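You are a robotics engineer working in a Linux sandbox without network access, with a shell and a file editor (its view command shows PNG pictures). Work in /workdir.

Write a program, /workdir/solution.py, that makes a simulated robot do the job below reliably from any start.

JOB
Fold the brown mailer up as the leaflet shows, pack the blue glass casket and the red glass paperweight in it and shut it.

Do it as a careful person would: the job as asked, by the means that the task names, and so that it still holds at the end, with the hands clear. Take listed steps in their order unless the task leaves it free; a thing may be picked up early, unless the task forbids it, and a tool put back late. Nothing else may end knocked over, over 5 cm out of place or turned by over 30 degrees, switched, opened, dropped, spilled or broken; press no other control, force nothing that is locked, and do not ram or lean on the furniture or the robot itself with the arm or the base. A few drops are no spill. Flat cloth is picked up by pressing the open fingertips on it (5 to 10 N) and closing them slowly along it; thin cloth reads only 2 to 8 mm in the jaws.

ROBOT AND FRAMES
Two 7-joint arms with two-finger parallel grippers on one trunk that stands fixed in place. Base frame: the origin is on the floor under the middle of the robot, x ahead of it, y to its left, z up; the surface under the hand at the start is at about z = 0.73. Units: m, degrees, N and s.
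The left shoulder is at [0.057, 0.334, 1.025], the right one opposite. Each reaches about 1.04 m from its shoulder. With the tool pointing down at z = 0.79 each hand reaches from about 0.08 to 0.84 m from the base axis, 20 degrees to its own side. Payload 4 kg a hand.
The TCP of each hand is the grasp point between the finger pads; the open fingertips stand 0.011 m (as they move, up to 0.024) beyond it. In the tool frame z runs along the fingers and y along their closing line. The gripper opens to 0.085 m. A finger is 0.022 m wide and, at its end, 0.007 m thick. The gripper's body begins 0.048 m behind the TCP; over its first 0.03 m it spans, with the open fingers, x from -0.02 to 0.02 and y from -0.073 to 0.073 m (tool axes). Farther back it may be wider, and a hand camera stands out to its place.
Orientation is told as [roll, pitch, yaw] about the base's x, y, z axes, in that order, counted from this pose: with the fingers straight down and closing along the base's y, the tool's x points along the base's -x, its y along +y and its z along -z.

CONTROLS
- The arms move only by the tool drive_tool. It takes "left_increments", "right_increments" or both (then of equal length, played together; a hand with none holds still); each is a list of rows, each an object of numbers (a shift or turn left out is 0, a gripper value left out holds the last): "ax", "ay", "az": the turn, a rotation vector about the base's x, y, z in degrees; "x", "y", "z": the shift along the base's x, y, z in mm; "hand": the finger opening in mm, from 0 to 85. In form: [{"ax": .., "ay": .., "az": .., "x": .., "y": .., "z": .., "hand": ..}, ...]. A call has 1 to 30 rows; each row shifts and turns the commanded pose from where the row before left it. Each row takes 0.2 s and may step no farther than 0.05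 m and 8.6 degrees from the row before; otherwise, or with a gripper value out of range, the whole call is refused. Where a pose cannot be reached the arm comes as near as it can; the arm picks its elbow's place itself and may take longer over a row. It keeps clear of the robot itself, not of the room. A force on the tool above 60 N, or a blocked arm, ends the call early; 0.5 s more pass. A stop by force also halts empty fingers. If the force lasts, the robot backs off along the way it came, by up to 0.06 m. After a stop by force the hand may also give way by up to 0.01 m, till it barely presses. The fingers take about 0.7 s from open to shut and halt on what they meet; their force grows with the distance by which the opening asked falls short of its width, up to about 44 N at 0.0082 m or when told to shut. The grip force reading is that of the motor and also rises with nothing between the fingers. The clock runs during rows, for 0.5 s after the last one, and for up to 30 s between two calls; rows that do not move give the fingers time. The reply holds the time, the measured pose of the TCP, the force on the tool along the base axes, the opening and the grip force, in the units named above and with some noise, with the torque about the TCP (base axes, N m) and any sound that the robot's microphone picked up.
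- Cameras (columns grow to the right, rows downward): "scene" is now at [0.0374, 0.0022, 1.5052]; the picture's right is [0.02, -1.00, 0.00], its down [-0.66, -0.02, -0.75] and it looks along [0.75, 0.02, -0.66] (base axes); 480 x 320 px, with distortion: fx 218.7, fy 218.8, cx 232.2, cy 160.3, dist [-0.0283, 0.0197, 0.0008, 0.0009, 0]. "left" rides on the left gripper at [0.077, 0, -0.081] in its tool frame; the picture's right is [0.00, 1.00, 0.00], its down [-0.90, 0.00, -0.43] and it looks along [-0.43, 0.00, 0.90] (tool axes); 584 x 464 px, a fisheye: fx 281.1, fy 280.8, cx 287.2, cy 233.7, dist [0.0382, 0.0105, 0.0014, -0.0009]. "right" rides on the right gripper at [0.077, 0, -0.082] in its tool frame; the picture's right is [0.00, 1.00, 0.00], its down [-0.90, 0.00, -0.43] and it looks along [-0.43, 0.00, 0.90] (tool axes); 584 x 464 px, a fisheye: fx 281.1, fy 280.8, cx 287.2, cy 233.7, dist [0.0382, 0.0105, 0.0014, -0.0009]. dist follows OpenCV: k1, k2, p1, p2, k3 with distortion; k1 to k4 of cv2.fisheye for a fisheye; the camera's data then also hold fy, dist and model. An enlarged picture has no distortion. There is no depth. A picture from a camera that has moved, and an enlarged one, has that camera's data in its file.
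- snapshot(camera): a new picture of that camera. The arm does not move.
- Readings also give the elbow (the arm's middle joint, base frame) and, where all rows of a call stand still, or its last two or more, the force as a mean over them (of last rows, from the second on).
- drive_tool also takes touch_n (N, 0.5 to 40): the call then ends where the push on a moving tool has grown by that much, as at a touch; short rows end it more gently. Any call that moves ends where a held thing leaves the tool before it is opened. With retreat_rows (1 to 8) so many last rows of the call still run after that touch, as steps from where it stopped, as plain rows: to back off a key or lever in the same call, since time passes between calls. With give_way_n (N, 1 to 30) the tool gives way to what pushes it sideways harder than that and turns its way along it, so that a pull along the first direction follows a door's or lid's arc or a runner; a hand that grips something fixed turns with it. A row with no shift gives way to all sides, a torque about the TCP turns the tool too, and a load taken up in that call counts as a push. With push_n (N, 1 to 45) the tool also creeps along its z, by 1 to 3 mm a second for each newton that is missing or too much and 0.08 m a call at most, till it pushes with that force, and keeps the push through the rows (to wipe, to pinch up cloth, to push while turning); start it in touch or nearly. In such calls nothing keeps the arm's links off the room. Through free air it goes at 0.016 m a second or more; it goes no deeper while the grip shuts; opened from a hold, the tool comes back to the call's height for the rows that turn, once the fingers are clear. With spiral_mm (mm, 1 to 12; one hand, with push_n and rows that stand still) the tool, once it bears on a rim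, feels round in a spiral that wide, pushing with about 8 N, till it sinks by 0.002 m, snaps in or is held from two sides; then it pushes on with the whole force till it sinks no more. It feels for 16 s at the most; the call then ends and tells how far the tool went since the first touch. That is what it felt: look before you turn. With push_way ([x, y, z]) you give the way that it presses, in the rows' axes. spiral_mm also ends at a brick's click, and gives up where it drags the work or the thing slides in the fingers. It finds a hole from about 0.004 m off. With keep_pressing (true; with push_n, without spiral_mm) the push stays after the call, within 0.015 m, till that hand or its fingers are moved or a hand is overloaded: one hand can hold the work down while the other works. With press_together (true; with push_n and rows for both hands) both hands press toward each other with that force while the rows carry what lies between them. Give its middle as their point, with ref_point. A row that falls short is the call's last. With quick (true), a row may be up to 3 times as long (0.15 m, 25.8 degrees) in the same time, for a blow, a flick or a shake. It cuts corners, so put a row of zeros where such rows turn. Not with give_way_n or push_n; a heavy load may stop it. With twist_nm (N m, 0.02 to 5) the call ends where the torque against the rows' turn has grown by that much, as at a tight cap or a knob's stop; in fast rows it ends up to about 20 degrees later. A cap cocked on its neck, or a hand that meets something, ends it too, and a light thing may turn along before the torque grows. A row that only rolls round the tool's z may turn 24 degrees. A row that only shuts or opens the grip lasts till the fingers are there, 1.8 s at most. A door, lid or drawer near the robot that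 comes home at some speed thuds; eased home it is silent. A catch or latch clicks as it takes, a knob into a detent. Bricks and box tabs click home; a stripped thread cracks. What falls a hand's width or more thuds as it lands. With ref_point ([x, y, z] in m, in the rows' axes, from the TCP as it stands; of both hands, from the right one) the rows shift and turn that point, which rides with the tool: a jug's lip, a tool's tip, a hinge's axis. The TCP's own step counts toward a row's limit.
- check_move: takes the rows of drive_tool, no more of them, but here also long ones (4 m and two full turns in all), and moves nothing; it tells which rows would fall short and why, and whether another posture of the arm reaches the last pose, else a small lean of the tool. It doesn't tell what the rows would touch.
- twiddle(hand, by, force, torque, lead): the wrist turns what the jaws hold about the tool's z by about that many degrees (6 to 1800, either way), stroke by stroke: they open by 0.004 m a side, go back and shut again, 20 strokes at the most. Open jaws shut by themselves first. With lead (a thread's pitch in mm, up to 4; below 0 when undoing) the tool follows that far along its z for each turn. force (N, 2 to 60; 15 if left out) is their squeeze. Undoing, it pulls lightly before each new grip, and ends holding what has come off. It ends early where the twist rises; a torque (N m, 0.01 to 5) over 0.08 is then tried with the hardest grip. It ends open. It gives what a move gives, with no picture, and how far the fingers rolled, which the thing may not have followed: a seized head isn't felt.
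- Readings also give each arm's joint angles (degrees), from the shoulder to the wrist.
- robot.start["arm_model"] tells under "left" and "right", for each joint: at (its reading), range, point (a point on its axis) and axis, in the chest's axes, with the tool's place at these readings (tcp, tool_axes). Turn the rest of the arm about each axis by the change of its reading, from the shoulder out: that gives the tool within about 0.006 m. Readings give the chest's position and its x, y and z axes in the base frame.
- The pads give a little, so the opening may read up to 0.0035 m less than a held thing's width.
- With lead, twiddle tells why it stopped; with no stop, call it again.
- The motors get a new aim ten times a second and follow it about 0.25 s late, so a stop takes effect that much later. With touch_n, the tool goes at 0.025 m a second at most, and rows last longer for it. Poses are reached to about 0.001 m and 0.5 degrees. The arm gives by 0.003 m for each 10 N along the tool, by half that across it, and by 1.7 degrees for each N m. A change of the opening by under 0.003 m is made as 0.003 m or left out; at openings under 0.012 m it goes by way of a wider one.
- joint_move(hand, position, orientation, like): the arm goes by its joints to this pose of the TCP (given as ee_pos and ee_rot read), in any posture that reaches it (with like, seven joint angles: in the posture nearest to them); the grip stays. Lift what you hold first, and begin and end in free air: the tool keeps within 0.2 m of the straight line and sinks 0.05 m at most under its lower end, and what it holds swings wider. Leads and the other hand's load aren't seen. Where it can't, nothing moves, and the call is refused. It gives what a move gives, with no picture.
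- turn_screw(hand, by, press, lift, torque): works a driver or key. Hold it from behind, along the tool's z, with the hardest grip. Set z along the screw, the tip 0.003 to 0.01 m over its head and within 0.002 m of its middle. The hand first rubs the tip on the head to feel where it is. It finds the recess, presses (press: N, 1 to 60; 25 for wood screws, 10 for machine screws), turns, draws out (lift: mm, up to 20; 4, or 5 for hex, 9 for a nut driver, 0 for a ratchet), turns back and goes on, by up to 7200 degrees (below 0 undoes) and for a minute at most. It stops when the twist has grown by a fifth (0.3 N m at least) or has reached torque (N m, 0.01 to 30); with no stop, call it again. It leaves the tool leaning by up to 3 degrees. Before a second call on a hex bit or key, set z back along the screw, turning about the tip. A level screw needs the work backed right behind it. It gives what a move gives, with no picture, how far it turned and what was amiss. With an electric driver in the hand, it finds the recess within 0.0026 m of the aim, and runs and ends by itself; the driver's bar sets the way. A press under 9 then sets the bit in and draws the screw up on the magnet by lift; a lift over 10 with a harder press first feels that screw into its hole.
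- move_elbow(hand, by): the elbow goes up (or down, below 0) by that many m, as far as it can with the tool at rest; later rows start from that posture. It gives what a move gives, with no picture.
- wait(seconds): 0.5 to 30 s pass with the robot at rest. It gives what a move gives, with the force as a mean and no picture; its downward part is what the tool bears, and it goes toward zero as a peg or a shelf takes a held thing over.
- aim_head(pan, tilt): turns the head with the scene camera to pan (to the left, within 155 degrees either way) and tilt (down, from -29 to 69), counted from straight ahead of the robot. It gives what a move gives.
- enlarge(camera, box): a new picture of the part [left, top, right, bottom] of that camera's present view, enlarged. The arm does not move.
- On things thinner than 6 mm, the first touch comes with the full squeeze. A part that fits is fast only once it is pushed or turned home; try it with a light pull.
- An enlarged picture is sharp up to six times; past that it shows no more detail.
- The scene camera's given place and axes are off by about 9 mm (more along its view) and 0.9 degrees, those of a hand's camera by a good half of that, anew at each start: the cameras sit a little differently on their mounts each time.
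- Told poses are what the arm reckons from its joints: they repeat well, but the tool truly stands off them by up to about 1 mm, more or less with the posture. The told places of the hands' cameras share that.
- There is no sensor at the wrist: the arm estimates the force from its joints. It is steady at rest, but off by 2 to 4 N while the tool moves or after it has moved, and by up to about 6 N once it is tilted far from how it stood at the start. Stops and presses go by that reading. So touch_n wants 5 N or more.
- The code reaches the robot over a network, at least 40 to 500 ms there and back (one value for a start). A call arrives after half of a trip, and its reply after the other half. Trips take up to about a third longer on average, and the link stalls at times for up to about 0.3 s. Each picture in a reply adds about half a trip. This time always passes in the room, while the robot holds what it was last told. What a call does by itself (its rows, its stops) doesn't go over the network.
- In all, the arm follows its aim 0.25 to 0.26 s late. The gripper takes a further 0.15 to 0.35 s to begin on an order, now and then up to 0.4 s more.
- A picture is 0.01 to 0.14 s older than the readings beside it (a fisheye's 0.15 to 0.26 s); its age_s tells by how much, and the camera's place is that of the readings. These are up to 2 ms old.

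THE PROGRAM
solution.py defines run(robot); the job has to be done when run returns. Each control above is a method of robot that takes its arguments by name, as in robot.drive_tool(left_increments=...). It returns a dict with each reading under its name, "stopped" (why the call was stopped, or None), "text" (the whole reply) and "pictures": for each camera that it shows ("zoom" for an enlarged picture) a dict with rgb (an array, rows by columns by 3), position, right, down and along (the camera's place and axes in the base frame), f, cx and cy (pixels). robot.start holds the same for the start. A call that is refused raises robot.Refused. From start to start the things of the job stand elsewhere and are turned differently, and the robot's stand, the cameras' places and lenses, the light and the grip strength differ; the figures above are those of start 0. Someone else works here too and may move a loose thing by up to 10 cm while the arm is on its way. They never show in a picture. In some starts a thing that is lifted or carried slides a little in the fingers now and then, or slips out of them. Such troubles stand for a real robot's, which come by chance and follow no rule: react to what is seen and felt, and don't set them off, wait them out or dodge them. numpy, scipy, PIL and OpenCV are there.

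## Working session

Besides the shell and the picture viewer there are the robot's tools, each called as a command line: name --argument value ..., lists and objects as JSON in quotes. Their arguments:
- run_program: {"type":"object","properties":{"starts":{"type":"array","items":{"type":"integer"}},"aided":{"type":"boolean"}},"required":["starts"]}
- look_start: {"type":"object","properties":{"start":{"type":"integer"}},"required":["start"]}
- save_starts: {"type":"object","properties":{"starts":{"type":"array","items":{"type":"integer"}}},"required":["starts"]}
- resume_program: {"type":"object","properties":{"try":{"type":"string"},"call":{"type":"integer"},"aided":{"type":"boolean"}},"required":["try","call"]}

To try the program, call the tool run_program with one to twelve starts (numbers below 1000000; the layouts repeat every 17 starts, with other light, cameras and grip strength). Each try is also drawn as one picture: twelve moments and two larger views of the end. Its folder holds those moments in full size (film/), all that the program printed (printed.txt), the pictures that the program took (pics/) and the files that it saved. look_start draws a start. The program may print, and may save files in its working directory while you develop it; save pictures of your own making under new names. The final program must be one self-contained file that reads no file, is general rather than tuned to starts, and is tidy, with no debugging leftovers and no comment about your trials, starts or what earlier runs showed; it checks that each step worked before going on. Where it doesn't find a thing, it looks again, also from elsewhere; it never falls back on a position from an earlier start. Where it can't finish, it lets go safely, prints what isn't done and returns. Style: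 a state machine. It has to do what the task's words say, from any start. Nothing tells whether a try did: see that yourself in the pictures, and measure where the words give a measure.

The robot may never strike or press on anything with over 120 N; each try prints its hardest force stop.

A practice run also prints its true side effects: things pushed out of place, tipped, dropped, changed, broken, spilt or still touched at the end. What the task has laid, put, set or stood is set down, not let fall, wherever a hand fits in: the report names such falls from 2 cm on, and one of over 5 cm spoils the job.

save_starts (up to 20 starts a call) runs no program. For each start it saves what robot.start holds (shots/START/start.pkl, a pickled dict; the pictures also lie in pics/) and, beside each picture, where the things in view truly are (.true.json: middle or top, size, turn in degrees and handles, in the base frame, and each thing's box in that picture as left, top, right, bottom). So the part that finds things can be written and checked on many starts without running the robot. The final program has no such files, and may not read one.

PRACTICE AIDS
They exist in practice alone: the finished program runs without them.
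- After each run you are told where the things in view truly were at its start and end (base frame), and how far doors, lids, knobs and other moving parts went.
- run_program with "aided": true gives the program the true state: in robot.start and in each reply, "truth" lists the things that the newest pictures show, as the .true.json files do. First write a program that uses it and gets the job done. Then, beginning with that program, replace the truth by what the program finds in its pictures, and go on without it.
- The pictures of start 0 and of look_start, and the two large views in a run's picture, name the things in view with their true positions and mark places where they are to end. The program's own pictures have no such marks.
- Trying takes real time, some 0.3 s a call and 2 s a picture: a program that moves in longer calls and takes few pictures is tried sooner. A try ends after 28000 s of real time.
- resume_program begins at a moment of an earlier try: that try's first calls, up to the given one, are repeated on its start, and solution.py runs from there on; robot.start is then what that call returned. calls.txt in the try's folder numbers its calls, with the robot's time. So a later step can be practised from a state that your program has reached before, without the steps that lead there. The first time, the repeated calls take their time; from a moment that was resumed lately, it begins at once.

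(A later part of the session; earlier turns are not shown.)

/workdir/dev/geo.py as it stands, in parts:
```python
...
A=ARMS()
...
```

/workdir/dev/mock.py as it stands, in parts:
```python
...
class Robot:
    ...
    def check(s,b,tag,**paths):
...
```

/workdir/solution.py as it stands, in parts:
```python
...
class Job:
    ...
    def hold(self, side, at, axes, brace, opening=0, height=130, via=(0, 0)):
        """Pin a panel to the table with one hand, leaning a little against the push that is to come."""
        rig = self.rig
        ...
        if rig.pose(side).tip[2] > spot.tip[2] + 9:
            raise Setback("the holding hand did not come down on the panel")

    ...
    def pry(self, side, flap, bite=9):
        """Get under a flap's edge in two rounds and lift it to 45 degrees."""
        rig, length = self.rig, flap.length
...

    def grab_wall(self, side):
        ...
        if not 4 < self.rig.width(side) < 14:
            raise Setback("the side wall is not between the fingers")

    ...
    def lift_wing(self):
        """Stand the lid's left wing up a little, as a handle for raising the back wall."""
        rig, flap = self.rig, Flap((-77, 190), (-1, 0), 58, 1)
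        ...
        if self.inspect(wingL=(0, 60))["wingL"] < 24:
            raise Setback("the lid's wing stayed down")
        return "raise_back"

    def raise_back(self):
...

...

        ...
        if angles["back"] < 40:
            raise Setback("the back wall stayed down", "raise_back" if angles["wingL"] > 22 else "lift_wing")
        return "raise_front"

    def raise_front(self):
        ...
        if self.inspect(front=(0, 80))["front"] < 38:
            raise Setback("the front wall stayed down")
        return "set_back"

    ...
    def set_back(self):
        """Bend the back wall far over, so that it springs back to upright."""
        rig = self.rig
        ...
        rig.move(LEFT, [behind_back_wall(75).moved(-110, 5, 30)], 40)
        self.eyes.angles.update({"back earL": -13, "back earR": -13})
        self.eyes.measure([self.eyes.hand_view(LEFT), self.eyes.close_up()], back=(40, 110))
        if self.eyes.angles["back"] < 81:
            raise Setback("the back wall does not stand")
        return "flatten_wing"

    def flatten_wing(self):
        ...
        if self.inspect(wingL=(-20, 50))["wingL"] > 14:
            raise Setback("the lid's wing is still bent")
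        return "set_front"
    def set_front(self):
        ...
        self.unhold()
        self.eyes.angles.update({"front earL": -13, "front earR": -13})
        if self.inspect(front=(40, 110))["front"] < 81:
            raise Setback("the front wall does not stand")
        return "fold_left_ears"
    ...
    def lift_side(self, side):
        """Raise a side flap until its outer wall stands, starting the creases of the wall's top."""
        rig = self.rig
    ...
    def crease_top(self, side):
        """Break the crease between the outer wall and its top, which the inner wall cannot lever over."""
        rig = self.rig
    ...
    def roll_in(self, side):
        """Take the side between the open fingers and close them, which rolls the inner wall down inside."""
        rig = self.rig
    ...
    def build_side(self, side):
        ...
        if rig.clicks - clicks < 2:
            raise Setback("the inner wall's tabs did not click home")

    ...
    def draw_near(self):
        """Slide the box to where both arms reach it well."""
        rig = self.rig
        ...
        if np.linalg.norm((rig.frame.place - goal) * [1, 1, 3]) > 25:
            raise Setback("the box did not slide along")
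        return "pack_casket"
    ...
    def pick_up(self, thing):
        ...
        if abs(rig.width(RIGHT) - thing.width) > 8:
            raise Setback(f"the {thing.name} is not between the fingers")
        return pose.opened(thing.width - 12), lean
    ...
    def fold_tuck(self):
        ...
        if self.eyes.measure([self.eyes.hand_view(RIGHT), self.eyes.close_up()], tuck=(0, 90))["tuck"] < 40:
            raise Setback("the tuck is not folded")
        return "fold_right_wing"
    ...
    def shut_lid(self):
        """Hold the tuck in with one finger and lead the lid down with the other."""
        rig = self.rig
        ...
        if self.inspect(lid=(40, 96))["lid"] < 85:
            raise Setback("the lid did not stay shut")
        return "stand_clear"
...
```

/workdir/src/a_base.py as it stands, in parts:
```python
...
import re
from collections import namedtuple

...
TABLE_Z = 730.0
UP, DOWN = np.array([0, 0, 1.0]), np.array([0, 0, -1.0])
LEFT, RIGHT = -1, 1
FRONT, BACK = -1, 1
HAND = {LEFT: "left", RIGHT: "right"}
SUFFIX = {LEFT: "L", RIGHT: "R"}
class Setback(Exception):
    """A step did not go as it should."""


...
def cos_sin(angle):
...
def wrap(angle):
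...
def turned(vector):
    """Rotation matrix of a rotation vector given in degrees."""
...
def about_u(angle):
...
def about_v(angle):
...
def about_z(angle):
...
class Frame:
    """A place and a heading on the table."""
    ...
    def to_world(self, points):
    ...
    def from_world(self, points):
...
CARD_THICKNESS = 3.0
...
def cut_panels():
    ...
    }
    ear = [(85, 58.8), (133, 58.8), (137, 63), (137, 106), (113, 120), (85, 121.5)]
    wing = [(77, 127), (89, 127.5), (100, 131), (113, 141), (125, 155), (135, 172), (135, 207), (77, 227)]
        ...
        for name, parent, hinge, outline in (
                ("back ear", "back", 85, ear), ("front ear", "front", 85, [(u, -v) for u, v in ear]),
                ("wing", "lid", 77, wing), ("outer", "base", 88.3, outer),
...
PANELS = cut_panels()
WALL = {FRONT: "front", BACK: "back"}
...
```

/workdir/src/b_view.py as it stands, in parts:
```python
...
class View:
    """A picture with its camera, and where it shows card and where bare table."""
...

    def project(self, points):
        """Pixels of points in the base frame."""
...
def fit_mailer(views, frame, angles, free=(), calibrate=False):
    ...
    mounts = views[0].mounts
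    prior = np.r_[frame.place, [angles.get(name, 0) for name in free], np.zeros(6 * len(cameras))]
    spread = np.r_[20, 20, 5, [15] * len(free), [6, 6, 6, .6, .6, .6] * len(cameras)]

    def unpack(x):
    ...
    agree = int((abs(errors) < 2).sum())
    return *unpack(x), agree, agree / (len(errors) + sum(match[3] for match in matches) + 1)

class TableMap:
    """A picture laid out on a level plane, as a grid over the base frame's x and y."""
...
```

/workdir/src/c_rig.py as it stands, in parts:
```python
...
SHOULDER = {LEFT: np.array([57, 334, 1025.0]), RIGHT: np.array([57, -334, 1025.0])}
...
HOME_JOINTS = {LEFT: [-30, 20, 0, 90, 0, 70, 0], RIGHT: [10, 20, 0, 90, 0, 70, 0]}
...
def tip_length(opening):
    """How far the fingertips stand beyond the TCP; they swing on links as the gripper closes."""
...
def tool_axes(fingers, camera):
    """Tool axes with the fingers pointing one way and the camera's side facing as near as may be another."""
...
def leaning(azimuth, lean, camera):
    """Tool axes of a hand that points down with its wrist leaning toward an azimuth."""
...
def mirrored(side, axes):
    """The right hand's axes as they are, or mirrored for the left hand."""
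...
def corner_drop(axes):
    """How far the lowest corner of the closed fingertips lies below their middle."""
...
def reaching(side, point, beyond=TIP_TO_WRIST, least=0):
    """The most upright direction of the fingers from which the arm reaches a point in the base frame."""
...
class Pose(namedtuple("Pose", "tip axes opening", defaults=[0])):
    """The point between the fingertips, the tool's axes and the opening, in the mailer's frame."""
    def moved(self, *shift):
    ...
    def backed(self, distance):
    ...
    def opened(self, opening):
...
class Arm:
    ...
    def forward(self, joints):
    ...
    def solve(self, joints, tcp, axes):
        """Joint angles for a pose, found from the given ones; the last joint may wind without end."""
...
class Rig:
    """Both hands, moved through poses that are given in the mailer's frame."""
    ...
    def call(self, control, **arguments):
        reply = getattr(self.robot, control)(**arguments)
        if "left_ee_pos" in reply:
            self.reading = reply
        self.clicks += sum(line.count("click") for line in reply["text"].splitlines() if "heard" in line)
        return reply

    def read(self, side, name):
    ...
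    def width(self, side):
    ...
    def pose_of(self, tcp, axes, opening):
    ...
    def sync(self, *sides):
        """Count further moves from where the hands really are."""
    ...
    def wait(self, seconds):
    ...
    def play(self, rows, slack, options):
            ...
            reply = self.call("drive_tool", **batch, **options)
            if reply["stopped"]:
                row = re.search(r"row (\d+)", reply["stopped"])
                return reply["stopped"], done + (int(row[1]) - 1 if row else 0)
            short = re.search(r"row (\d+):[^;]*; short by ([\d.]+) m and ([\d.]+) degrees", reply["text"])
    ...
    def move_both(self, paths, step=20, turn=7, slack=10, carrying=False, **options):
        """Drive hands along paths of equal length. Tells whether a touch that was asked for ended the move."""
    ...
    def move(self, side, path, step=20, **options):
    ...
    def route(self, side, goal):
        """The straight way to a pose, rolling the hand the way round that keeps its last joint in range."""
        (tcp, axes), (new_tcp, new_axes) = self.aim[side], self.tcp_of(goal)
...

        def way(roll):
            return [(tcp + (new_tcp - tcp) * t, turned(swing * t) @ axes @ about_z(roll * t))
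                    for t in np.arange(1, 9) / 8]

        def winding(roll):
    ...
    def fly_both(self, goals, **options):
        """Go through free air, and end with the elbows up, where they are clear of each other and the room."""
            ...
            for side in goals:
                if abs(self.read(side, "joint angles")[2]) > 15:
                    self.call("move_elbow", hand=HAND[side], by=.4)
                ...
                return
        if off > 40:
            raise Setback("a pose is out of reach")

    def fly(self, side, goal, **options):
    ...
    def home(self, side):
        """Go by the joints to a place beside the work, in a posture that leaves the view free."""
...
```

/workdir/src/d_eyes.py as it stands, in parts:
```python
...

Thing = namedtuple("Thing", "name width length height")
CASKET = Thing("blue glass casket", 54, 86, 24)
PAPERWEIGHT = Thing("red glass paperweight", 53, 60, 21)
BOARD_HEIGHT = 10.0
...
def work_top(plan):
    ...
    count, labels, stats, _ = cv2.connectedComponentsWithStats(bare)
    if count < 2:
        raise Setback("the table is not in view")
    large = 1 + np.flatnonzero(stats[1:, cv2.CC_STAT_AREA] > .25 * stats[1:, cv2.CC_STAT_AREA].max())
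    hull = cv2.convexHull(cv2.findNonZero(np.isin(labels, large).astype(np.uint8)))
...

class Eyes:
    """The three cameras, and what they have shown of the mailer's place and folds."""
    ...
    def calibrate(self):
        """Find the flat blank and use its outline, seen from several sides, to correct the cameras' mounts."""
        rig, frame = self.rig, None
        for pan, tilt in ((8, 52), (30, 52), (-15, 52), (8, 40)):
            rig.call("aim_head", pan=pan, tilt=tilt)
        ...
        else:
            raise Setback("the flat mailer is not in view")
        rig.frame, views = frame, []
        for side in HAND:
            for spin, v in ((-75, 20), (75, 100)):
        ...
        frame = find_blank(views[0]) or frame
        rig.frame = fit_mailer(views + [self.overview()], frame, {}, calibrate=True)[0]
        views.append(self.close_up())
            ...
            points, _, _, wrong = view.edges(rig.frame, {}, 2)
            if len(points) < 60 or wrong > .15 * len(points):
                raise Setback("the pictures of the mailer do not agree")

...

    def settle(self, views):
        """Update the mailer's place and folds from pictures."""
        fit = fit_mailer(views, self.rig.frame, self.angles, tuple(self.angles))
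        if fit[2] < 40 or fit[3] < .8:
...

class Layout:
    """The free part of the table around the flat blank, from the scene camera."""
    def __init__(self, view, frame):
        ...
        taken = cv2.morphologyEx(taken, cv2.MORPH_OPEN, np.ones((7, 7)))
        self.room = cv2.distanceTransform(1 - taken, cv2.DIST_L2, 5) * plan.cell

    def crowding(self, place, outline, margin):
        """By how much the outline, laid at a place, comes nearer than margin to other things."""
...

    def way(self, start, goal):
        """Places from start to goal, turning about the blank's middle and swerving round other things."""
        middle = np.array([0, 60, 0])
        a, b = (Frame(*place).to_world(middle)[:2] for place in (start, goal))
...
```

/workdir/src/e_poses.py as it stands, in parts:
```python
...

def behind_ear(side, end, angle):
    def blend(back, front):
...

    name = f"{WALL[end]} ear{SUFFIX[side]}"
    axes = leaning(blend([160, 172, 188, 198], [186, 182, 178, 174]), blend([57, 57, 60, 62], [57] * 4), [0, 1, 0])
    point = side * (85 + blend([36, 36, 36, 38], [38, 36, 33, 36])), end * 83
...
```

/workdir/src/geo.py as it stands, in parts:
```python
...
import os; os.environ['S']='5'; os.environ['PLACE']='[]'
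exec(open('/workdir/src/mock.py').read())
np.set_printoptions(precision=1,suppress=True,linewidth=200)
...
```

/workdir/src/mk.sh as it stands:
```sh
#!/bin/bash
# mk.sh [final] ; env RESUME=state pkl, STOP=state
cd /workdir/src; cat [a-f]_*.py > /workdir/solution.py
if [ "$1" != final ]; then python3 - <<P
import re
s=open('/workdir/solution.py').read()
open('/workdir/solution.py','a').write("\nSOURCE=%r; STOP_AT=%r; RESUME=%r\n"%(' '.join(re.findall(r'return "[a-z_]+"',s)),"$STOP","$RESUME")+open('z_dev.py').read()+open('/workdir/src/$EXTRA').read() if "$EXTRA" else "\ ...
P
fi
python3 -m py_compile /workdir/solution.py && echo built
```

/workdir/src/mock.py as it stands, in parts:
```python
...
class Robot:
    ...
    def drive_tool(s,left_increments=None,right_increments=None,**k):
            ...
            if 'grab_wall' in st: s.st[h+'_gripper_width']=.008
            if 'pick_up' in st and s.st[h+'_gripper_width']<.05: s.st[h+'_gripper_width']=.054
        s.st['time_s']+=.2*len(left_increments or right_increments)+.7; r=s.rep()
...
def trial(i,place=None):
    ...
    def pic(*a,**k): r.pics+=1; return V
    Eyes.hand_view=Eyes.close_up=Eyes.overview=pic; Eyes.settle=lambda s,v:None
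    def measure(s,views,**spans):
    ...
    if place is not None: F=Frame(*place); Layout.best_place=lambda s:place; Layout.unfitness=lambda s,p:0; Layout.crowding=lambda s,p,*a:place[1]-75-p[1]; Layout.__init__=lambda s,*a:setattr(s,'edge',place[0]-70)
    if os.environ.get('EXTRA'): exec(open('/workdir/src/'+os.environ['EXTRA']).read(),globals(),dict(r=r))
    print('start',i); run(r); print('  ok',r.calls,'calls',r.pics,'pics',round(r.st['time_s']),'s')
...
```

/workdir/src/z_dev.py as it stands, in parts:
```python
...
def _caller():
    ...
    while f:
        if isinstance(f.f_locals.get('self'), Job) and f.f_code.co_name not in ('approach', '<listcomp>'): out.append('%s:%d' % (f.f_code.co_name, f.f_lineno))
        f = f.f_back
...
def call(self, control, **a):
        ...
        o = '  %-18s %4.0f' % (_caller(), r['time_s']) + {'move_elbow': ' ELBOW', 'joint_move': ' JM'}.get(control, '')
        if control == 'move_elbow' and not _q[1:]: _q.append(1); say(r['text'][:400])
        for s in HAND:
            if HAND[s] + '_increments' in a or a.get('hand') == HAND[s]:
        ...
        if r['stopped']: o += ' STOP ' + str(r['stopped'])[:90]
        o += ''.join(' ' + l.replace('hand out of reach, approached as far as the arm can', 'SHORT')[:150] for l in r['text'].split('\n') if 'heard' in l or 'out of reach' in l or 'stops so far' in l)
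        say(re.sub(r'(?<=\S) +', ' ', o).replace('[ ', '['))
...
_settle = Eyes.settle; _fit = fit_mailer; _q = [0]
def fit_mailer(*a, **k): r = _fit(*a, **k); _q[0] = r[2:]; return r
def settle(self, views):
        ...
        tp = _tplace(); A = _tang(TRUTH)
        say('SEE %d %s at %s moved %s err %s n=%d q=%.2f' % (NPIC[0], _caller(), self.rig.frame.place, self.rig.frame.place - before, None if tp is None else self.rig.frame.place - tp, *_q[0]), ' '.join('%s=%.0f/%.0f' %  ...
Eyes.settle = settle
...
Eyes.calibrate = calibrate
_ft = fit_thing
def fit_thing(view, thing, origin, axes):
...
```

```bash
cd /workdir; python3 - <<'P'
s=open('src/a_base.py').read()
s=s.replace('''    """A step did not go as it should."""
''','''    """A step did not go as it should. It may name an earlier state to go back to."""

    def __init__(self, reason, back_to=None):
        super().__init__(reason)
        self.back_to = back_to


def require(condition, reason, back_to=None):
    if not condition:
        raise Setback(reason, back_to)
''')
s=s.replace("from collections import namedtuple","from collections import Counter, namedtuple")
open('src/a_base.py','w').write(s)

s=open('src/c_rig.py').read()
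s=s.replace('''        def way(roll):
            return [(tcp + (new_tcp - tcp) * t, turned(swing * t) @ axes @ about_z(roll * t))
                    for t in np.arange(1, 9) / 8]
''','''        steps = np.arange(1, 9) / 8
        nearing = np.linalg.norm(new_tcp - self.frame.origin) < np.linalg.norm(tcp - self.frame.origin)
        rolled = np.clip(2 * steps - (not nearing), 0, 1)

        def way(roll):
            return [(tcp + (new_tcp - tcp) * t, turned(swing * t) @ axes @ about_z(roll * share))
                    for t, share in zip(steps, rolled)]
''')
s=s.replace('''        """The straight way to a pose, rolling the hand the way round that keeps its last joint in range."""''','''        """The straight way to a pose.

        The hand rolls on the half that is farther from the mailer, the way round that keeps its last joint in range.
        """''')
s=s.replace("[2]) > 15:","[2]) > 25:")
s=s.replace('''        if off > 40:
            raise Setback("a pose is out of reach")
''','''        require(off < 40, "a pose is out of reach")
''')
s=s.replace('''            if reply["stopped"]:
                raise Setback(reply["stopped"])
        self.sync(side)''','''            require(not reply["stopped"], reply["stopped"])
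        self.sync(side)''')
s=s.replace('''        reply = getattr(self.robot, control)(**arguments)
''','''        try:
            reply = getattr(self.robot, control)(**arguments)
        except self.robot.Refused as refusal:
            raise Setback(str(refusal)) from refusal
''')
open('src/c_rig.py','w').write(s)

s=open('src/d_eyes.py').read()
a=s.index("    def settle(");b=s.index("class Layout")
s=s[:a]+'''    def settle(self, views, free=()):
        """Update the mailer's place, and the named folds, from pictures."""
        fit = fit_mailer(views, self.rig.frame, self.angles, free)
        if fit.points < 40 or fit.share < .8:
            views = views + [self.overview()]
            again = fit_mailer(views, self.search(views), self.angles, free)
            fit = max(fit, again, key=lambda fit: fit.share * min(fit.points, 40))
        require(fit.points >= 20 and fit.share > .5, "the mailer is not where it is looked for")
        self.rig.frame, self.angles = fit.frame, fit.angles

    def views(self, *sides):
        return [self.hand_view(side) for side in sides] + [self.close_up()]

    def track(self, *sides):
        self.settle(self.views(*sides))

    def measure(self, views, spans):
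        """Find folds anew, each within a span of angles, and give all folds."""
        def best(name, low, high):
            def score(angle):
                overlap = sum(view.overlap(self.rig.frame, {**self.angles, name: angle}) for view in views)
                return overlap - 2 * abs(angle - expected.get(name, 0))

            return max(range(low, high + 1, 4), key=score)

        expected = dict(self.angles)
        for _ in range(3):
            before = self.rig.frame.place
            for name in list(spans) * min(2, len(spans)):
                self.angles[name] = best(name, *spans[name])
            self.settle(views, tuple(spans))
            if np.linalg.norm(self.rig.frame.place - before) < 10:
                break
        return self.angles

    def find_thing(self, thing):
        """Roughly where the thing's top is, from the head or, failing that, from the right hand."""
        spot = spot_thing(self.overview(), thing)
        if spot is None:
            self.rig.rise(RIGHT)
            self.rig.home(RIGHT)
            spot = spot_thing(self.overview(), thing)
        for point in ((560, -160, TABLE_Z), self.rig.frame.to_world([60, -60, 0]), (680, -300, TABLE_Z)):
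            if spot is None:
                spot = spot_thing(self.view_from_above(RIGHT, np.array(point), distance=300), thing)
        require(spot is not None, f"the {thing.name} is not in view")
        return np.r_[spot, TABLE_Z + BOARD_HEIGHT + thing.height]

    def locate_thing(self, thing):
        """The middle of the thing's top and its heading, where the sight lines of two close views meet."""
        top = self.find_thing(thing)
        self.rig.rise(RIGHT, 150)
        views = []
        for spin in (-25, 25):
            views.append(self.view_from_above(RIGHT, top + about_z(spin) @ [0, spin, 0], spin, 120))
            score, top, _ = fit_thing(views[-1], thing, top)
            require(score > .08, f"the {thing.name} is not where it was seen")
        for _ in range(2):
            fits = [fit_thing(view, thing, top) for view in views]
            top, gap = meeting([view.eye() for view in views], [fit[1] for fit in fits])
        require(gap < 4 and abs(top[2] - TABLE_Z - thing.height - 8) < 16, f"the {thing.name} has moved")
        return top, fits[-1][2]


'''+s[b:]
s=s.replace('''class Eyes:''','''def meeting(eyes, points):
    """Where two sight lines come nearest to each other, and how far apart they pass there."""
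    ways = np.subtract(points, eyes)
    lengths = np.linalg.lstsq(np.c_[ways[0], -ways[1]], eyes[1] - eyes[0], rcond=None)[0]
    ends = eyes + ways * lengths[:, None]
    return ends.mean(0), np.linalg.norm(ends[0] - ends[1])


class Eyes:''')
s=s.replace('''    if count < 2:
        raise Setback("the table is not in view")
''','''    if count < 2:
        return bare > 0
''')
s=s.replace('''        rig, frame = self.rig, None
''','''        rig, frame, self.angles = self.rig, None, {}
        self.mounts.update({camera: np.zeros(6) for camera in self.mounts})
''')
s=s.replace('''        else:
            raise Setback("the flat mailer is not in view")
''','''        require(frame is not None, "the flat mailer is not in view")
''')
s=s.replace("calibrate=True)[0]","calibrate=True).frame")
s=s.replace('''            if len(points) < 60 or wrong > .15 * len(points):
                raise Setback("the pictures of the mailer do not agree")''','''            require(len(points) > 60 and wrong < .15 * len(points), "the pictures of the mailer do not agree")''')
open('src/d_eyes.py','w').write(s)

s=open('src/b_view.py').read()
s=s.replace('''    def project(self''','''    def eye(self):
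        """Where the camera stands, allowing for how it sits on its mount."""
        mount = self.mounts[self.camera]
        return self.position - mount[:3] @ turned(mount[3:]) @ self.axes

    def project(self''')
s=s.replace("def fit_mailer(",'''Fit = namedtuple("Fit", "frame angles points share")


def fit_mailer(''')
s=s.replace("    return *unpack(x), agree, agree / (len(errors) + sum(match[3] for match in matches) + 1)","    return Fit(*unpack(x), agree, agree / (len(errors) + sum(match[3] for match in matches) + 1))")
s=s.replace("prior = np.r_[frame.place, [angles.get(name, 0) for name in free], np.zeros(6 * len(cameras))]\n    spread = np.r_[20, 20, 5, [15] * len(free)","prior = np.r_[frame.place, [angles.get(name, 0) for name in free], np.zeros(6 * len(cameras))]\n    spread = np.r_[20, 20, 5, [4] * len(free)")
open('src/b_view.py','w').write(s)
P
cat > src/f_job.py <<'P'

# ---------------------------------------------------------------- the job

class Job:
    """The steps of the job, each with the check that follows it."""

    def __init__(self, robot):
        self.rig = Rig(robot)
        self.eyes = Eyes(self.rig)
        self.layout = None
        self.holder = None
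        self.taken_from = None
        self.repeats = 0

    # -- moves that several steps share

    def hold(self, side, at, axes, brace, opening=0, height=130, via=(0, 0)):
        """Pin a panel to the table with one hand, leaning a little against the push that is to come."""
        rig = self.rig
        spot = Pose(np.r_[at, corner_drop(axes)], axes, opening)
        if self.holder is None:
            self.approach(side, spot.moved(*via, height))
            rig.move(side, [spot.moved(*via, height), spot.moved(*np.multiply(via, .3), 70), spot.moved(0, 0, 30),
                            spot.moved(0, 0, 6)], 45)
            self.holder = side
            rig.press(side, 26, 8)
        rig.press(side, 26, 6, (rig.force(side)[:2] - brace) / 1.3)
        require(rig.pose(side).tip[2] < spot.tip[2] + 9, "the holding hand did not come down on the panel")

    def unhold(self):
        rig, side, self.holder = self.rig, self.holder, None
        rig.stop_pressing(side)
        rig.move(side, [rig.pose(side).backed(100)], 45)
        self.step_aside(side)

    def step_aside(self, side):
        axes = mirrored(side, leaning(0, 10, [1, 0, 0]))
        self.rig.fly(side, Pose(np.array([side * 240, -50, 160.0]), axes, self.rig.asked[side]))

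    def approach(self, side, pose, *loose):
        """Go to a pose near the mailer and look once more from there, also at the named folds."""
        rig = self.rig
        for _ in range(3):
            rig.fly(side, pose)
            before = rig.frame.place
            self.eyes.settle(self.eyes.views(side), loose)
            rig.sync(side)
            if np.linalg.norm((rig.frame.place - before) * [1, 1, 2]) < 20:
                return
            require(self.holder is None, "the mailer is not under the holding hand")
        raise Setback("the mailer keeps moving")

    def view_from_left_hand(self):
        """A picture straight down into the mailer; the hand then leaves the head's view free."""
        rig = self.rig
        above = Pose(np.array([-20, -70, 215.0]), leaning(-90, 10, [0, 1, 0]), rig.asked[LEFT])
        rig.rise(LEFT, 215)
        rig.fly(LEFT, above)
        view = self.eyes.hand_view(LEFT)
        rig.fly(LEFT, above.moved(-280, 0, 0))
        return view

    def inspect(self, spans):
        return self.eyes.measure([self.view_from_left_hand(), self.eyes.close_up()], spans)

    def pry(self, side, flap, bite=9):
        """Get under a flap's edge in two rounds and lift it to 45 degrees."""
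        rig, length, bite = self.rig, flap.length, bite + 2 * self.repeats
        self.approach(side, flap.nose(length + 10, 130, 10))
        rig.move(side, [flap.nose(length + 10, 20, 10), flap.nose(length + 10, -1, 10)], 40)
        rig.move(side, [flap.nose(length - 1, -1, 10)]
                 + [flap.at(angle, bite, 0, 10) for angle in (0, 2, 5, 9, 14, 20, 27, 35)], 8)
        rig.move(side, [flap.nose(length + 8, length * .55, 10), flap.nose(length + 8, 0)], 15)
        rig.move(side, [flap.nose(length - 2, 0)] + [flap.at(angle, 6, 10) for angle in (9, 14, 20, 27, 35, 45)], 8)

    def grab_wall(self, side):
        pose = wall_pinch(side, 36)
        self.approach(side, pose.backed(110))
        self.rig.move(side, [pose.backed(40), pose] + [pose.opened(0)] * 5, 25)
        require(4 < self.rig.width(side) < 14, "the side wall is not between the fingers")

    def release_wall(self, side):
        pose = wall_pinch(side, 36)
        self.rig.move(side, [pose] * 4 + [pose.backed(60), pose.backed(90).moved(side * 50, 0, 0)], 35)
        self.step_aside(side)

    def withdraw(self):
        """Set down what is carried, let go of the card and take both hands away, the holding one last."""
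        rig = self.rig

        def let_go(side):
            if side == self.holder:
                self.holder = None
                rig.stop_pressing(side)
            elif side == RIGHT and self.taken_from is not None:
                self.put_back()
            elif rig.width(side) > rig.asked[side] + 2:
                rig.move(side, [rig.pose(side).opened(min(85, rig.width(side) + 22))] * 4)

        def back_off(side):
            if rig.pose(side).tip[2] < 190:
                rig.move(side, [rig.pose(side).backed(80)], 25)

        def go_home(side):
            rig.rise(side)
            rig.home(side)

        for side in sorted(HAND, key=lambda side: side == self.holder):
            for action in (let_go, back_off, go_home):
                try:
                    rig.sync(side)
                    action(side)
                except Setback as setback:
                    print(f"while withdrawing: {setback}")

    # -- finding the blank and laying it square

    def survey(self):
        for side in HAND:
            self.rig.home(side)
        self.layout = None
        self.eyes.calibrate()
        self.layout = Layout(self.eyes.overview(), self.rig.frame)

    def check_survey(self):
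        require(self.layout is not None, "the flat mailer has not been measured")

    def lay_square(self):
        """Push the blank toward a good place with a fingertip in each of two opposite notches of its outline."""
        rig, start = self.rig, self.rig.frame.place
        if self.layout.suits(start):
            return
        way = self.layout.way(start)

        def stroke(corner):
            """How many places of the way the hands can serve from these notches, and how nearly abreast."""
            slants = [abs(wrap(np.degrees(np.arctan2(*(about_z(yaw) @ [148 * corner[0], 69 * corner[1], 0])[:2]))))
                      for _, _, yaw in way]
            count = int(np.argmax(np.r_[slants, 180] > 68))
            return count, -max(slants[:count], default=0)

        corner = np.array(max(((u, v) for u in (-1, 1) for v in (-1, 1)), key=stroke))
        count = stroke(corner)[0]
        middle = way[count // 2]

        def cage(side, place, height):
            outward = np.degrees(np.arctan2(*(middle[:2] - SHOULDER[side][:2])[::-1]))
            tip, axes = corner_cage(place, -side * corner, side, 90 * round((outward - middle[2]) / 90))
            return Pose(rig.frame.from_world(tip + UP * height), rig.frame.axes.T @ axes)

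        rig.fly_both({side: cage(side, start, 130) for side in HAND})
        self.eyes.track(LEFT, RIGHT)
        shift = rig.frame.place - start
        if np.linalg.norm(shift * [1, 1, 3]) < 25:
            way = [place + shift * (1 - i / len(way)) for i, place in enumerate(way[:count])]
            rig.sync(*HAND)
            rig.move_both({side: [cage(side, way[0], z) for z in (40, 12)] for side in HAND}, 40)
            rig.sync(*HAND)
            rig.move_both({side: [cage(side, place, 0) for place in way] for side in HAND}, 10)
            rig.move_both({side: [cage(side, way[-1], z) for z in (10, 30, 200)] for side in HAND}, 45)
            rig.frame = Frame(*way[-1])
        for side in HAND:
            rig.home(side)

    def check_square(self):
        self.eyes.track()
        require(self.layout.suits(self.rig.frame.place), "the blank does not yet lie square within reach")

    # -- front and back walls

    def lift_wing(self):
        """Stand the lid's left wing up a little, as a handle for raising the back wall."""
        rig, flap = self.rig, Flap((-77, 190), (-1, 0), 58, 1)
        self.hold(RIGHT, (25, 188), leaning(-40, 28, [.6, .8, 0]), (4, 0))
        self.pry(LEFT, flap)
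        rig.move(LEFT, [flap.at(55, 5, 10), flap.at(62, 4, 11)], 8)
        rig.wait(4)
        rig.move(LEFT, [flap.at(50, 2, 10), flap.at(35, -4, 5), flap.nose(70, 70), flap.nose(150, 130)], 20)
        self.eyes.angles["wingL"] = 34
        self.unhold()

    def check_wing_up(self):
        wing = self.inspect({"wingL": (0, 60)})["wingL"]
        require(self.layout.suits(self.rig.frame.place, 50), "the blank has been moved", "lay the blank square")
        require(wing > 23, "the lid's wing stayed down")

    def raise_back(self):
        rig, angles = self.rig, self.eyes.angles
        back, wing = angles.get("back", 0), angles["wingL"]

        def swing(angle):
            return wing_pinch(angle, np.interp(angle, [25, 95], [wing, wing - 10]), 33, 0)

        self.hold(RIGHT, (5, -15), leaning(-45, 27, [-.5, -1, 0]), (0, -2), height=90)
        self.approach(LEFT, wing_pinch(back, 35, 110, 34).moved(0, 0, 30))
        rig.move(LEFT, [wing_pinch(back, wing, out, opening) for out, opening in ((75, 34), (50, 34), (35, 22))], 15)
        rig.move(LEFT, [swing(back)] * 5)
        require(rig.width(LEFT) > 1, "the lid's wing is not between the fingers")
        rig.move(LEFT, [swing(angle) for angle in np.linspace(back, 96, 20)], 15)
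        rig.wait(3)
        rig.move(LEFT, [swing(angle) for angle in (85, 75, 65, 54)] + [swing(54).opened(34)] * 4
                 + [swing(52).opened(34).backed(57)])
        self.eyes.angles.update(back=45, wingL=wing - 4)
        self.step_aside(LEFT)
        self.unhold()

    def check_back_up(self):
        angles = self.inspect({"back": (0, 80), "wingL": (0, 60)})
        require(angles["back"] > 38, "the back wall stayed down", None if angles["wingL"] > 20 else "lift a wing")

    def raise_front(self):
        rig, flap = self.rig, Flap((-42, -56.5), (0, -1), 68, -1)
        self.hold(RIGHT, (18, 16), leaning(-15, 25, [0, 1, 0]), (0, 6), height=110, via=(70, -30))
        self.pry(LEFT, flap, 13)
        rig.move(LEFT, [flap.at(55, 5, 10), flap.at(65, 5, 11), flap.at(77, 5, 13), flap.at(90, 0, 16)], 8)
        rig.wait(2)
        rig.move(LEFT, [flap.at(75, 0, 16), flap.at(55, 0, 14), flap.nose(55, 100),
                        flap.nose(55, 130).moved(-170, 0, 0)], 25)
        self.eyes.angles["front"], self.holder = 46, None
        rig.stop_pressing(RIGHT)
        rig.move(RIGHT, [rig.pose(RIGHT)._replace(tip=np.array(tip)) for tip in ((60, 0, 110), (250, -20, 150))], 40)

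    def check_front_up(self):
        require(self.inspect({"front": (0, 80)})["front"] > 38, "the front wall stayed down")

    def hold_right_flap(self, brace):
        self.hold(RIGHT, (165, 0), leaning(0, 25, [1, 0, 0]), brace, opening=66, height=110)

    def set_back(self):
        """Bend the back wall far over, so that it springs back to upright."""
        rig, start = self.rig, behind_back_wall(36)
        self.hold_right_flap((0, -2))
        self.approach(LEFT, start.moved(-120, -10, 50))
        rig.move(LEFT, [start.moved(-110, 0, 25), start.moved(-60, 0, 0), start, behind_back_wall(50)], 25)
        rig.move(LEFT, [behind_back_wall(angle) for angle in np.linspace(55, 160 + 4 * self.repeats, 22)], 15)
        rig.wait(6)
        rig.move(LEFT, [behind_back_wall(angle) for angle in (135, 120, 105, 90, 75)])
        rig.move(LEFT, [behind_back_wall(75).moved(-110, 5, 30)], 40)
        self.eyes.angles.update({"back": 87, "back earL": -13, "back earR": -13})

    def check_back_set(self):
        angles = self.eyes.measure(self.eyes.views(LEFT), {"back": (40, 110), "wingL": (0, 50)})
        require(angles["back"] > 81, "the back wall does not stand")

    def flatten_wing(self):
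        rig = self.rig
        self.hold_right_flap((0, -2))
        self.approach(LEFT, wing_pinch(87, 32, 100, 44), "back", "wingL")
        back, wing = self.eyes.angles["back"], self.eyes.angles["wingL"]
        rig.move(LEFT, [wing_pinch(back, wing, out, 44) for out in (60, 35)] + [wing_pinch(back, wing, 35, 0)] * 5, 15)
        rig.move(LEFT, [wing_pinch(back, angle, 35, 0) for angle in np.linspace(wing, -10 - 4 * self.repeats, 5)], 8)
        rig.wait(4)
        flat = wing_pinch(back, 0, 35, 34)
        rig.move(LEFT, [flat.opened(0)] + [flat] * 4 + [flat.backed(55)])
        self.eyes.angles["wingL"] = 2
        self.step_aside(LEFT)

    def check_wing_flat(self):
        require(self.inspect({"wingL": (-20, 50)})["wingL"] < 14, "the lid's wing is still bent")

    def set_front(self):
        rig, flap = self.rig, Flap((30, -56.5), (0, -1), 68, -1)

        def over(angle):
            return flap.at(angle, 0, 16, np.interp(angle, [90, 140], [0, -16]))

        self.hold_right_flap((0, 2))
        self.approach(LEFT, flap.nose(70, 130).moved(-100, 0, 0))
        rig.move(LEFT, [flap.nose(70, 110), flap.nose(66, 30)], 40)
        rig.move(LEFT, [over(angle) for angle in (66, 78, 90, 96, 108, 120, 135, 147, 158 + 4 * self.repeats)], 10)
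        rig.wait(6)
        rig.move(LEFT, [over(angle) for angle in (135, 120, 105, 90, 75)] + [flap.nose(35, 90)], 12)
        self.eyes.angles.update({"front": 87, "front earL": -13, "front earR": -13})
        self.unhold()

    def check_front_set(self):
        require(self.inspect({"front": (40, 110)})["front"] > 81, "the front wall does not stand")

    # -- ears and side walls

    def hold_inside(self, side, brace):
        self.hold(side, (0, -4), mirrored(side, leaning(-2, 25, [*cos_sin(-15), 0])), brace, via=(side * 10, -8))

    def fold_ears(self, side):
        rig = self.rig
        self.hold_inside(-side, (-side * 2, 0))
        for end in (BACK, FRONT):
            start = behind_ear(side, end, -22).moved(0, end * 8, 0)
            self.approach(side, start.moved(side * 55, 0, 70))
            rig.move(side, [start.moved(side * 45, 0, 15), start, behind_ear(side, end, -15)], 30)
            rig.move(side, [behind_ear(side, end, angle) for angle in range(0, 151, 15)], 10)
            rig.wait(4)
            clear = behind_ear(side, end, 90).moved(side * 18, 0, 0)
            rig.move(side, [behind_ear(side, end, angle) for angle in (135, 120, 105, 90)]
                     + [clear, clear.moved(side * 75, 0, 20)], 25)
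            self.eyes.angles.update({ear(side, end): 85, WALL[end]: 80})
        self.step_aside(side)
        self.unhold()

    def check_ears(self, side):
        ears = [ear(side, end) for end in WALL]
        angles = self.inspect({**dict.fromkeys(ears, (-19, 85)), "front": (64, 96), "back": (64, 96)})
        require(min(angles[name] for name in ears) > 55, "an ear still stands out")

    def square_walls(self):
        """Push the front and back walls upright again, as folding the ears drags them outward."""
        rig = self.rig
        self.hold_inside(LEFT, (0, 0))
        for end in (FRONT, BACK):
            start = behind_wall(end, 66)
            self.approach(RIGHT, start.moved(90, 0, 30))
            rig.move(RIGHT, [start.moved(50, 0, 0), start], 30)
            rig.move(RIGHT, [behind_wall(end, angle) for angle in (80, 88, 94, 94 + 3 * self.repeats)], 5)
            rig.wait(2)
            rig.move(RIGHT, [behind_wall(end, 80), start, start.moved(50, 0, 0), start.moved(90, 0, 30)])
            self.eyes.angles[WALL[end]] = 87
        self.step_aside(RIGHT)
        self.unhold()

    def check_walls(self):
        angles = self.inspect({"front": (64, 96), "back": (64, 96)})
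        require(min(angles["front"], angles["back"]) > 82, "a wall leans outward")

    def side_bends(self, side):
        """Measure how far a side's outer wall is up and how far its inner wall is bent from that."""
        outer, top, inner = side_folds(side, 0, 0, 0)
        angles = self.eyes.measure(self.eyes.views(side), {outer: (0, 92), top: (-20, 120)})
        return angles[outer], angles[top] + angles.get(inner, 0)

    def lift_side(self, side):
        """Raise a side flap until its outer wall stands, starting the creases of the wall's top."""
        rig = self.rig
        self.hold_inside(-side, (-side * 4, 0))
        self.pry(side, Flap((side * 160, 0), (side, 0), 69, 1))
        stages = [(5, 48, 12, 0), (15, 50, 14, 0), (27, 50, 16, 0), (40, 48, 18, 3), (52, 50, 18, 8),
                  (65, 52, 18, 12), (78, 55, 18, 16), (91, 58, 18, 20), (91, 68, 18, 20)]
        rig.move(side, [under_side(side, *stage) for stage in stages], 10)
        rig.wait(3)
        back = [under_side(side, *stage) for stage in stages[:4:-1] + [(45, 35, 18, 12)]]
        rig.move(side, back + [back[-1].moved(side * 40, 0, 30)])
        self.eyes.angles.update(side_folds(side, 49, 11, 23))

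    def check_side_up(self, side):
        require(self.side_bends(side)[0] > 38, "the side wall stayed down")

    def crease_top(self, side):
        """Break the crease between the outer wall and its top, which the inner wall cannot lever over."""
        rig = self.rig
        self.hold_inside(-side, (-side * 4, 0))
        self.approach(side, on_ridge(side, 52, 10, 60, -30))
        rig.move(side, [on_ridge(side, *stage) for stage in ((52, 10, 60, -6), (70, 10, 58, 0), (90, 12, 55, 0))], 8)
        stiffness = 1 if side == RIGHT else 1.3
        for top, lean, depth in ((30, 45, 7), (50, 30, 11), (75, 10, 14), (95, -7, 17)):
            rig.move(side, [on_ridge(side, 90, top, lean, (depth + 2 * self.repeats) / stiffness)] * 2, 4, turn=4)
        rig.wait(4)
        pose = on_ridge(side, 90, 90, -4, 0)
        rig.move(side, [pose, pose.moved(side * 8, 0, 25), pose.moved(side * 35, 0, 75)], 15)
        self.eyes.angles.update(side_folds(side, 52, 53, 24))
        rig.clicks = 0

    def check_crease(self, side):
        require(self.side_bends(side)[1] > 58, "the side wall's top is not creased")

    def roll_in(self, side):
        """Take the side between the open fingers and close them, which rolls the inner wall down inside."""
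        rig = self.rig
        self.hold_inside(-side, (-side * 4, 0))
        start = astride_side(side, 50, 38, 15, 45, 30, 64).moved(side * 8, 0, 0)
        self.approach(side, start.moved(side * 25, 0, 20))
        path = [astride_side(side, *folds, 45, 30, 64).moved(side * 4, 0, 0)
                for folds in ((60, 48, 22), (70, 52, 25), (80, 56, 28))]
        rig.move(side, [start] + path + [astride_side(side, 90, 60, 30, 45, 30, 64)], 10)
        stages = [(70, 35, 43, 25), (78, 42, 42, 20), (85, 50, 42, 15), (90, 58, 42, 10), (90, 68, 42, 6),
                  (85, 80, 38, 3), (80, 92, 33, 1), (80, 99, 30, 0)]
        for group in (stages[:3], stages[3:5], stages[5:]):
            rig.move(side, [astride_side(side, 90, *stage) for stage in group for _ in range(3)], 6)
        shut = astride_side(side, 90, 90, 90, 28, 0).opened(0)
        for lift in (0, 4, 8):
            rig.move(side, [shut.moved(0, 0, lift)] * 5, 6)
            if rig.width(side) < 11.5:
                break
        shut = shut.moved(0, 0, -10)
        rig.move(side, [shut] * 2, 4)
        rig.move(side, [shut.opened(14)] * 4)
        rig.move(side, [shut.opened(26)] * 4 + [shut.opened(26).backed(70)])
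        self.eyes.angles.update(side_folds(side, 90, 92, 88))
        self.seat_tabs(side)
        rig.move(side, [rig.pose(side).moved(side * 90, 10, 90)], 40)
        rig.home(side)
        self.unhold()

    def seat_tabs(self, side):
        """Press on the rolled wall's top until its tabs click into the base."""
        rig = self.rig
        ridge = Pose(np.array([side * 83, 4, 72.0]), about_u(22) @ about_v(-side * 5) @ tool_axes(DOWN, [0, 1, 0]))
        rig.move(side, [ridge.moved(0, 0, 30)] * 4)
        for force in (24, 32):
            rig.move(side, [ridge.moved(0, 0, 12)], 15)
            rig.sync(side)
            rig.move(side, [ridge.moved(0, 0, -.6 * force)] * 2, 3, touch_n=force)
            rig.move(side, [ridge.moved(0, 0, 30)], 10)
            rig.sync(side)
            if rig.clicks >= 2:
                break

    def check_side_home(self, side):
        outer = "outer" + SUFFIX[side]
        if self.inspect({outer: (42, 90)})[outer] < 82:
            self.eyes.angles.update(side_folds(side, self.eyes.angles[outer], 58, 60))
            raise Setback("the side wall sprang open")
        require(self.rig.clicks >= 2, "the inner wall's tabs did not click home")
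        self.eyes.angles.update({**side_folds(side, 90, 92, 88), **{ear(side, end): 90 for end in WALL}})

    # -- packing

    def draw_near(self):
        """Slide the box to where both arms reach it well."""
        rig = self.rig
        self.eyes.angles.update(ERECTED)
        self.grab_wall(RIGHT)
        rig.frame = Frame(*self.layout.packing_place())
        rig.move(RIGHT, [wall_pinch(RIGHT, 0)], 12, turn=3)
        self.release_wall(RIGHT)

    def check_near(self):
        self.inspect({})
        off = (self.rig.frame.place - self.layout.packing_place()) * [1, 1, 3]
        require(np.linalg.norm(off) < 25, "the box did not slide along")

    def pick_up(self, thing):
        """Take the thing across its width. Gives how far the hand leans about the fingers' closing line."""
        rig = self.rig
        top, yaw = self.eyes.locate_thing(thing)
        tip = top - UP * (thing.height - 10)

        def grip(yaw):
            needed = reaching(RIGHT, tip + UP * 60) @ about_z(yaw)[:, 1]
            lean = float(np.clip(np.degrees(np.arcsin(needed)), 8, 25))
            axes = about_z(yaw) @ about_u(lean) @ tool_axes(DOWN, [0, -1, 0])
            tcp = tip - axes[:, 2] * tip_length(thing.width)
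            joints = rig.arms[RIGHT].solve(HOME_JOINTS[RIGHT], tcp + UP * 60, axes)
            short = np.linalg.norm(rig.arms[RIGHT].forward(joints)[0] - tcp - UP * 60)
            return abs(wrap(joints[6])) + 20 * short, lean, rig.pose_of(tcp, axes, thing.width)

        _, lean, pose = min(grip(yaw), grip(yaw + 180), key=lambda choice: choice[0])
        rig.fly(RIGHT, pose.opened(85).moved(0, 0, 60))
        score, seen, _ = fit_thing(self.eyes.hand_view(RIGHT), thing, top)
        require(score > .08 and np.linalg.norm(seen - top) < 6, f"the {thing.name} has moved")
        rig.sync(RIGHT)
        rig.move(RIGHT, [pose.opened(85).moved(0, 0, 30)], 25)
        blocked = rig.move(RIGHT, [pose.opened(85).moved(0, 0, 2)], 10, touch_n=10)
        require(not blocked, f"the fingers do not pass beside the {thing.name}")
        rig.move(RIGHT, [pose.opened(thing.width + 6)] * 3 + [pose.opened(thing.width - 12)] * 4)
        require(abs(rig.width(RIGHT) - thing.width) < 6, f"the {thing.name} is not between the fingers")
        self.taken_from = thing, pose.opened(thing.width - 12)
        return lean

    def still_holding(self):
        return abs(self.rig.width(RIGHT) - self.taken_from[0].width) < 6

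    def set_down(self, pose):
        """Lower the carried thing until it stands, and open the fingers just clear of it."""
        rig, thing = self.rig, self.taken_from[0]
        rig.move(RIGHT, [pose.moved(0, 0, 4), pose.moved(0, 0, -1)], 8, carrying=True, touch_n=8)
        self.taken_from = None
        rig.sync(RIGHT)
        free = rig.pose(RIGHT).opened(thing.width + 6)
        rig.move(RIGHT, [free] * 5)
        rig.move(RIGHT, [free.backed(30), free.backed(100)], 25)

    def put_back(self):
        rig, pose = self.rig, self.taken_from[1]
        if self.still_holding():
            rig.rise(RIGHT, 130)
            rig.fly(RIGHT, pose.moved(0, 0, 100), carrying=True)
            rig.move(RIGHT, [pose.moved(0, 0, 25)], carrying=True)
            self.set_down(pose)
        self.taken_from = None

    def pack(self, thing):
        """Carry the thing low to the box and set it down inside, tilted so that the hand clears the side wall."""
        rig, side = self.rig, np.sign(thing.berth)
        lean = self.pick_up(thing)
        held, tipped = self.taken_from[1], about_v(-side * thing.tilt)
        half = side * thing.width / 2
        goal = Pose(np.array([thing.berth - half, 4, 3.5]) + tipped @ [half, 0, 10],
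                    tipped @ about_u(lean) @ tool_axes(DOWN, [0, -1, 0]), held.opening)

        def carry(*tips):
            rig.sync(RIGHT)
            rig.move(RIGHT, [goal._replace(tip=np.array(tip)) for tip in tips], 30, carrying=True)
            require(self.still_holding(), f"the {thing.name} slipped out")

        rig.move(RIGHT, [held.moved(0, 0, 45)], 15, carrying=True)
        rig.fly(RIGHT, goal._replace(tip=np.array([185, -40, 70.0])), carrying=True)
        self.eyes.track(RIGHT)
        carry((160, -35, 108), (60, -25, 108), goal.backed(95).tip)
        carry(goal.backed(36).tip)
        self.set_down(goal)
        rig.move(RIGHT, [rig.pose(RIGHT)._replace(tip=np.array([230, -70, 150.0]))], 35)

    def check_packed(self, thing):
        view = self.view_from_left_hand()
        self.eyes.settle([view, self.eyes.close_up()])
        frame = self.rig.frame
        berth = np.array([thing.berth, 4, CARD_THICKNESS + thing.height])
        score, top, yaw = fit_thing(view, thing, frame.to_world(berth))
        off, askew = frame.from_world(top) - berth, abs(wrap(2 * (yaw - frame.place[2]))) / 2
        require(score > .05 and abs(off[:2]).max() < 16 and askew < 20, f"the {thing.name} is not in its place")

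    # -- the lid

    def fold_tuck(self):
        rig = self.rig
        rig.rise(RIGHT, 150)
        rig.fly(RIGHT, Pose(np.array([280, 0, 260.0]), leaning(0, 30, [0, 1, 0])))
        self.grab_wall(LEFT)
        start = self.eyes.angles.get("tuck", 0)
        self.approach(RIGHT, tuck_pinch(start, 40).backed(110))
        rig.move(RIGHT, [tuck_pinch(start, 40).backed(40), tuck_pinch(start, 40)] + [tuck_pinch(start, 0)] * 5, 25)
        rig.move(RIGHT, [tuck_pinch(angle, 0) for angle in np.linspace(start, 98, 20)])
        rig.wait(3)
        rig.move(RIGHT, [tuck_pinch(angle, 0) for angle in (88, 78, 68, 60)] + [tuck_pinch(60, 34)] * 4
                 + [tuck_pinch(60, 34).backed(70)])
        self.eyes.angles["tuck"] = 55
        self.release_wall(LEFT)

    def check_tuck(self):
        require(self.eyes.measure(self.eyes.views(RIGHT), {"tuck": (0, 90)})["tuck"] > 40, "the tuck is not folded")

    def fold_wing(self, side):
        rig, start = self.rig, behind_wing(side, -5).moved(0, 10, 0)
        self.grab_wall(-side)
        self.approach(side, start.moved(side * 70, 0, 20))
        rig.move(side, [start], 30)
        rig.move(side, [behind_wing(side, angle) for angle in np.linspace(0, 156 + 4 * self.repeats, 17)], 10)
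        rig.wait(4)
        clear = behind_wing(side, 90).moved(side * 18, 0, 0)
        rig.move(side, [behind_wing(side, angle) for angle in (135, 120, 105, 90)]
                 + [clear, clear.moved(side * 75, 0, 20)], 25)
        self.eyes.angles["wing" + SUFFIX[side]] = 90
        self.release_wall(-side)
        self.step_aside(side)

    def check_wing_in(self, side):
        wing = "wing" + SUFFIX[side]
        require(self.inspect({wing: (0, 104)})[wing] > 80, "the lid's wing still stands out")

    def shut_lid(self):
        """Hold the tuck in with one finger and lead the lid down with the other."""
        rig = self.rig
        self.grab_wall(RIGHT)
        start = astride_lid(0, 55, 45, 0, 70).moved(0, 8, 0)
        rig.rise(LEFT, 280)
        self.approach(LEFT, start.moved(0, 0, 50))
        rig.move(LEFT, [start] + [astride_lid(0, tuck, out, 0, opening) for tuck, out, opening in (
            (70, 45, 66), (85, 44, 62), (100, 42, 52), (108, 42, None))], 8)
        rig.move(LEFT, [astride_lid(lid, 108, 40) for lid in (4, 8, 12)], 5)
        self.release_wall(RIGHT)
        rig.move(LEFT, [astride_lid(lid, 109, 40, (lid - 20) * .6) for lid in range(20, 46, 5)], 5)
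        rig.move(LEFT, [astride_lid(lid, 111, out, lean) for lid, out, lean in (
            (50, 38, 17), (55, 37, 19), (60, 35, 20), (64, 33, 20), (68, 31, 20), (73, 28, 20))], 5)
        rig.move(LEFT, [on_lid(73, 8, 48)] * 3 + [on_lid(73)] * 3, 5)
        rig.move(LEFT, [on_lid(lid) for lid in (76, 80, 85, 90, 93, 96)], 5)
        rig.wait(5)
        rig.move(LEFT, [on_lid(90).moved(0, 0, 60)], 8)
        self.eyes.angles.update(lid=90, tuck=90)

    def check_shut(self):
        require(self.inspect({"lid": (2, 94)})["lid"] > 85, "the lid did not stay shut")


# ---------------------------------------------------------------- the state machine

State = namedtuple("State", "step check subject tries", defaults=[(), 4])
STATES = {
    "find the mailer": State(Job.survey, Job.check_survey),
    "lay the blank square": State(Job.lay_square, Job.check_square, tries=9),
    "lift a wing": State(Job.lift_wing, Job.check_wing_up),
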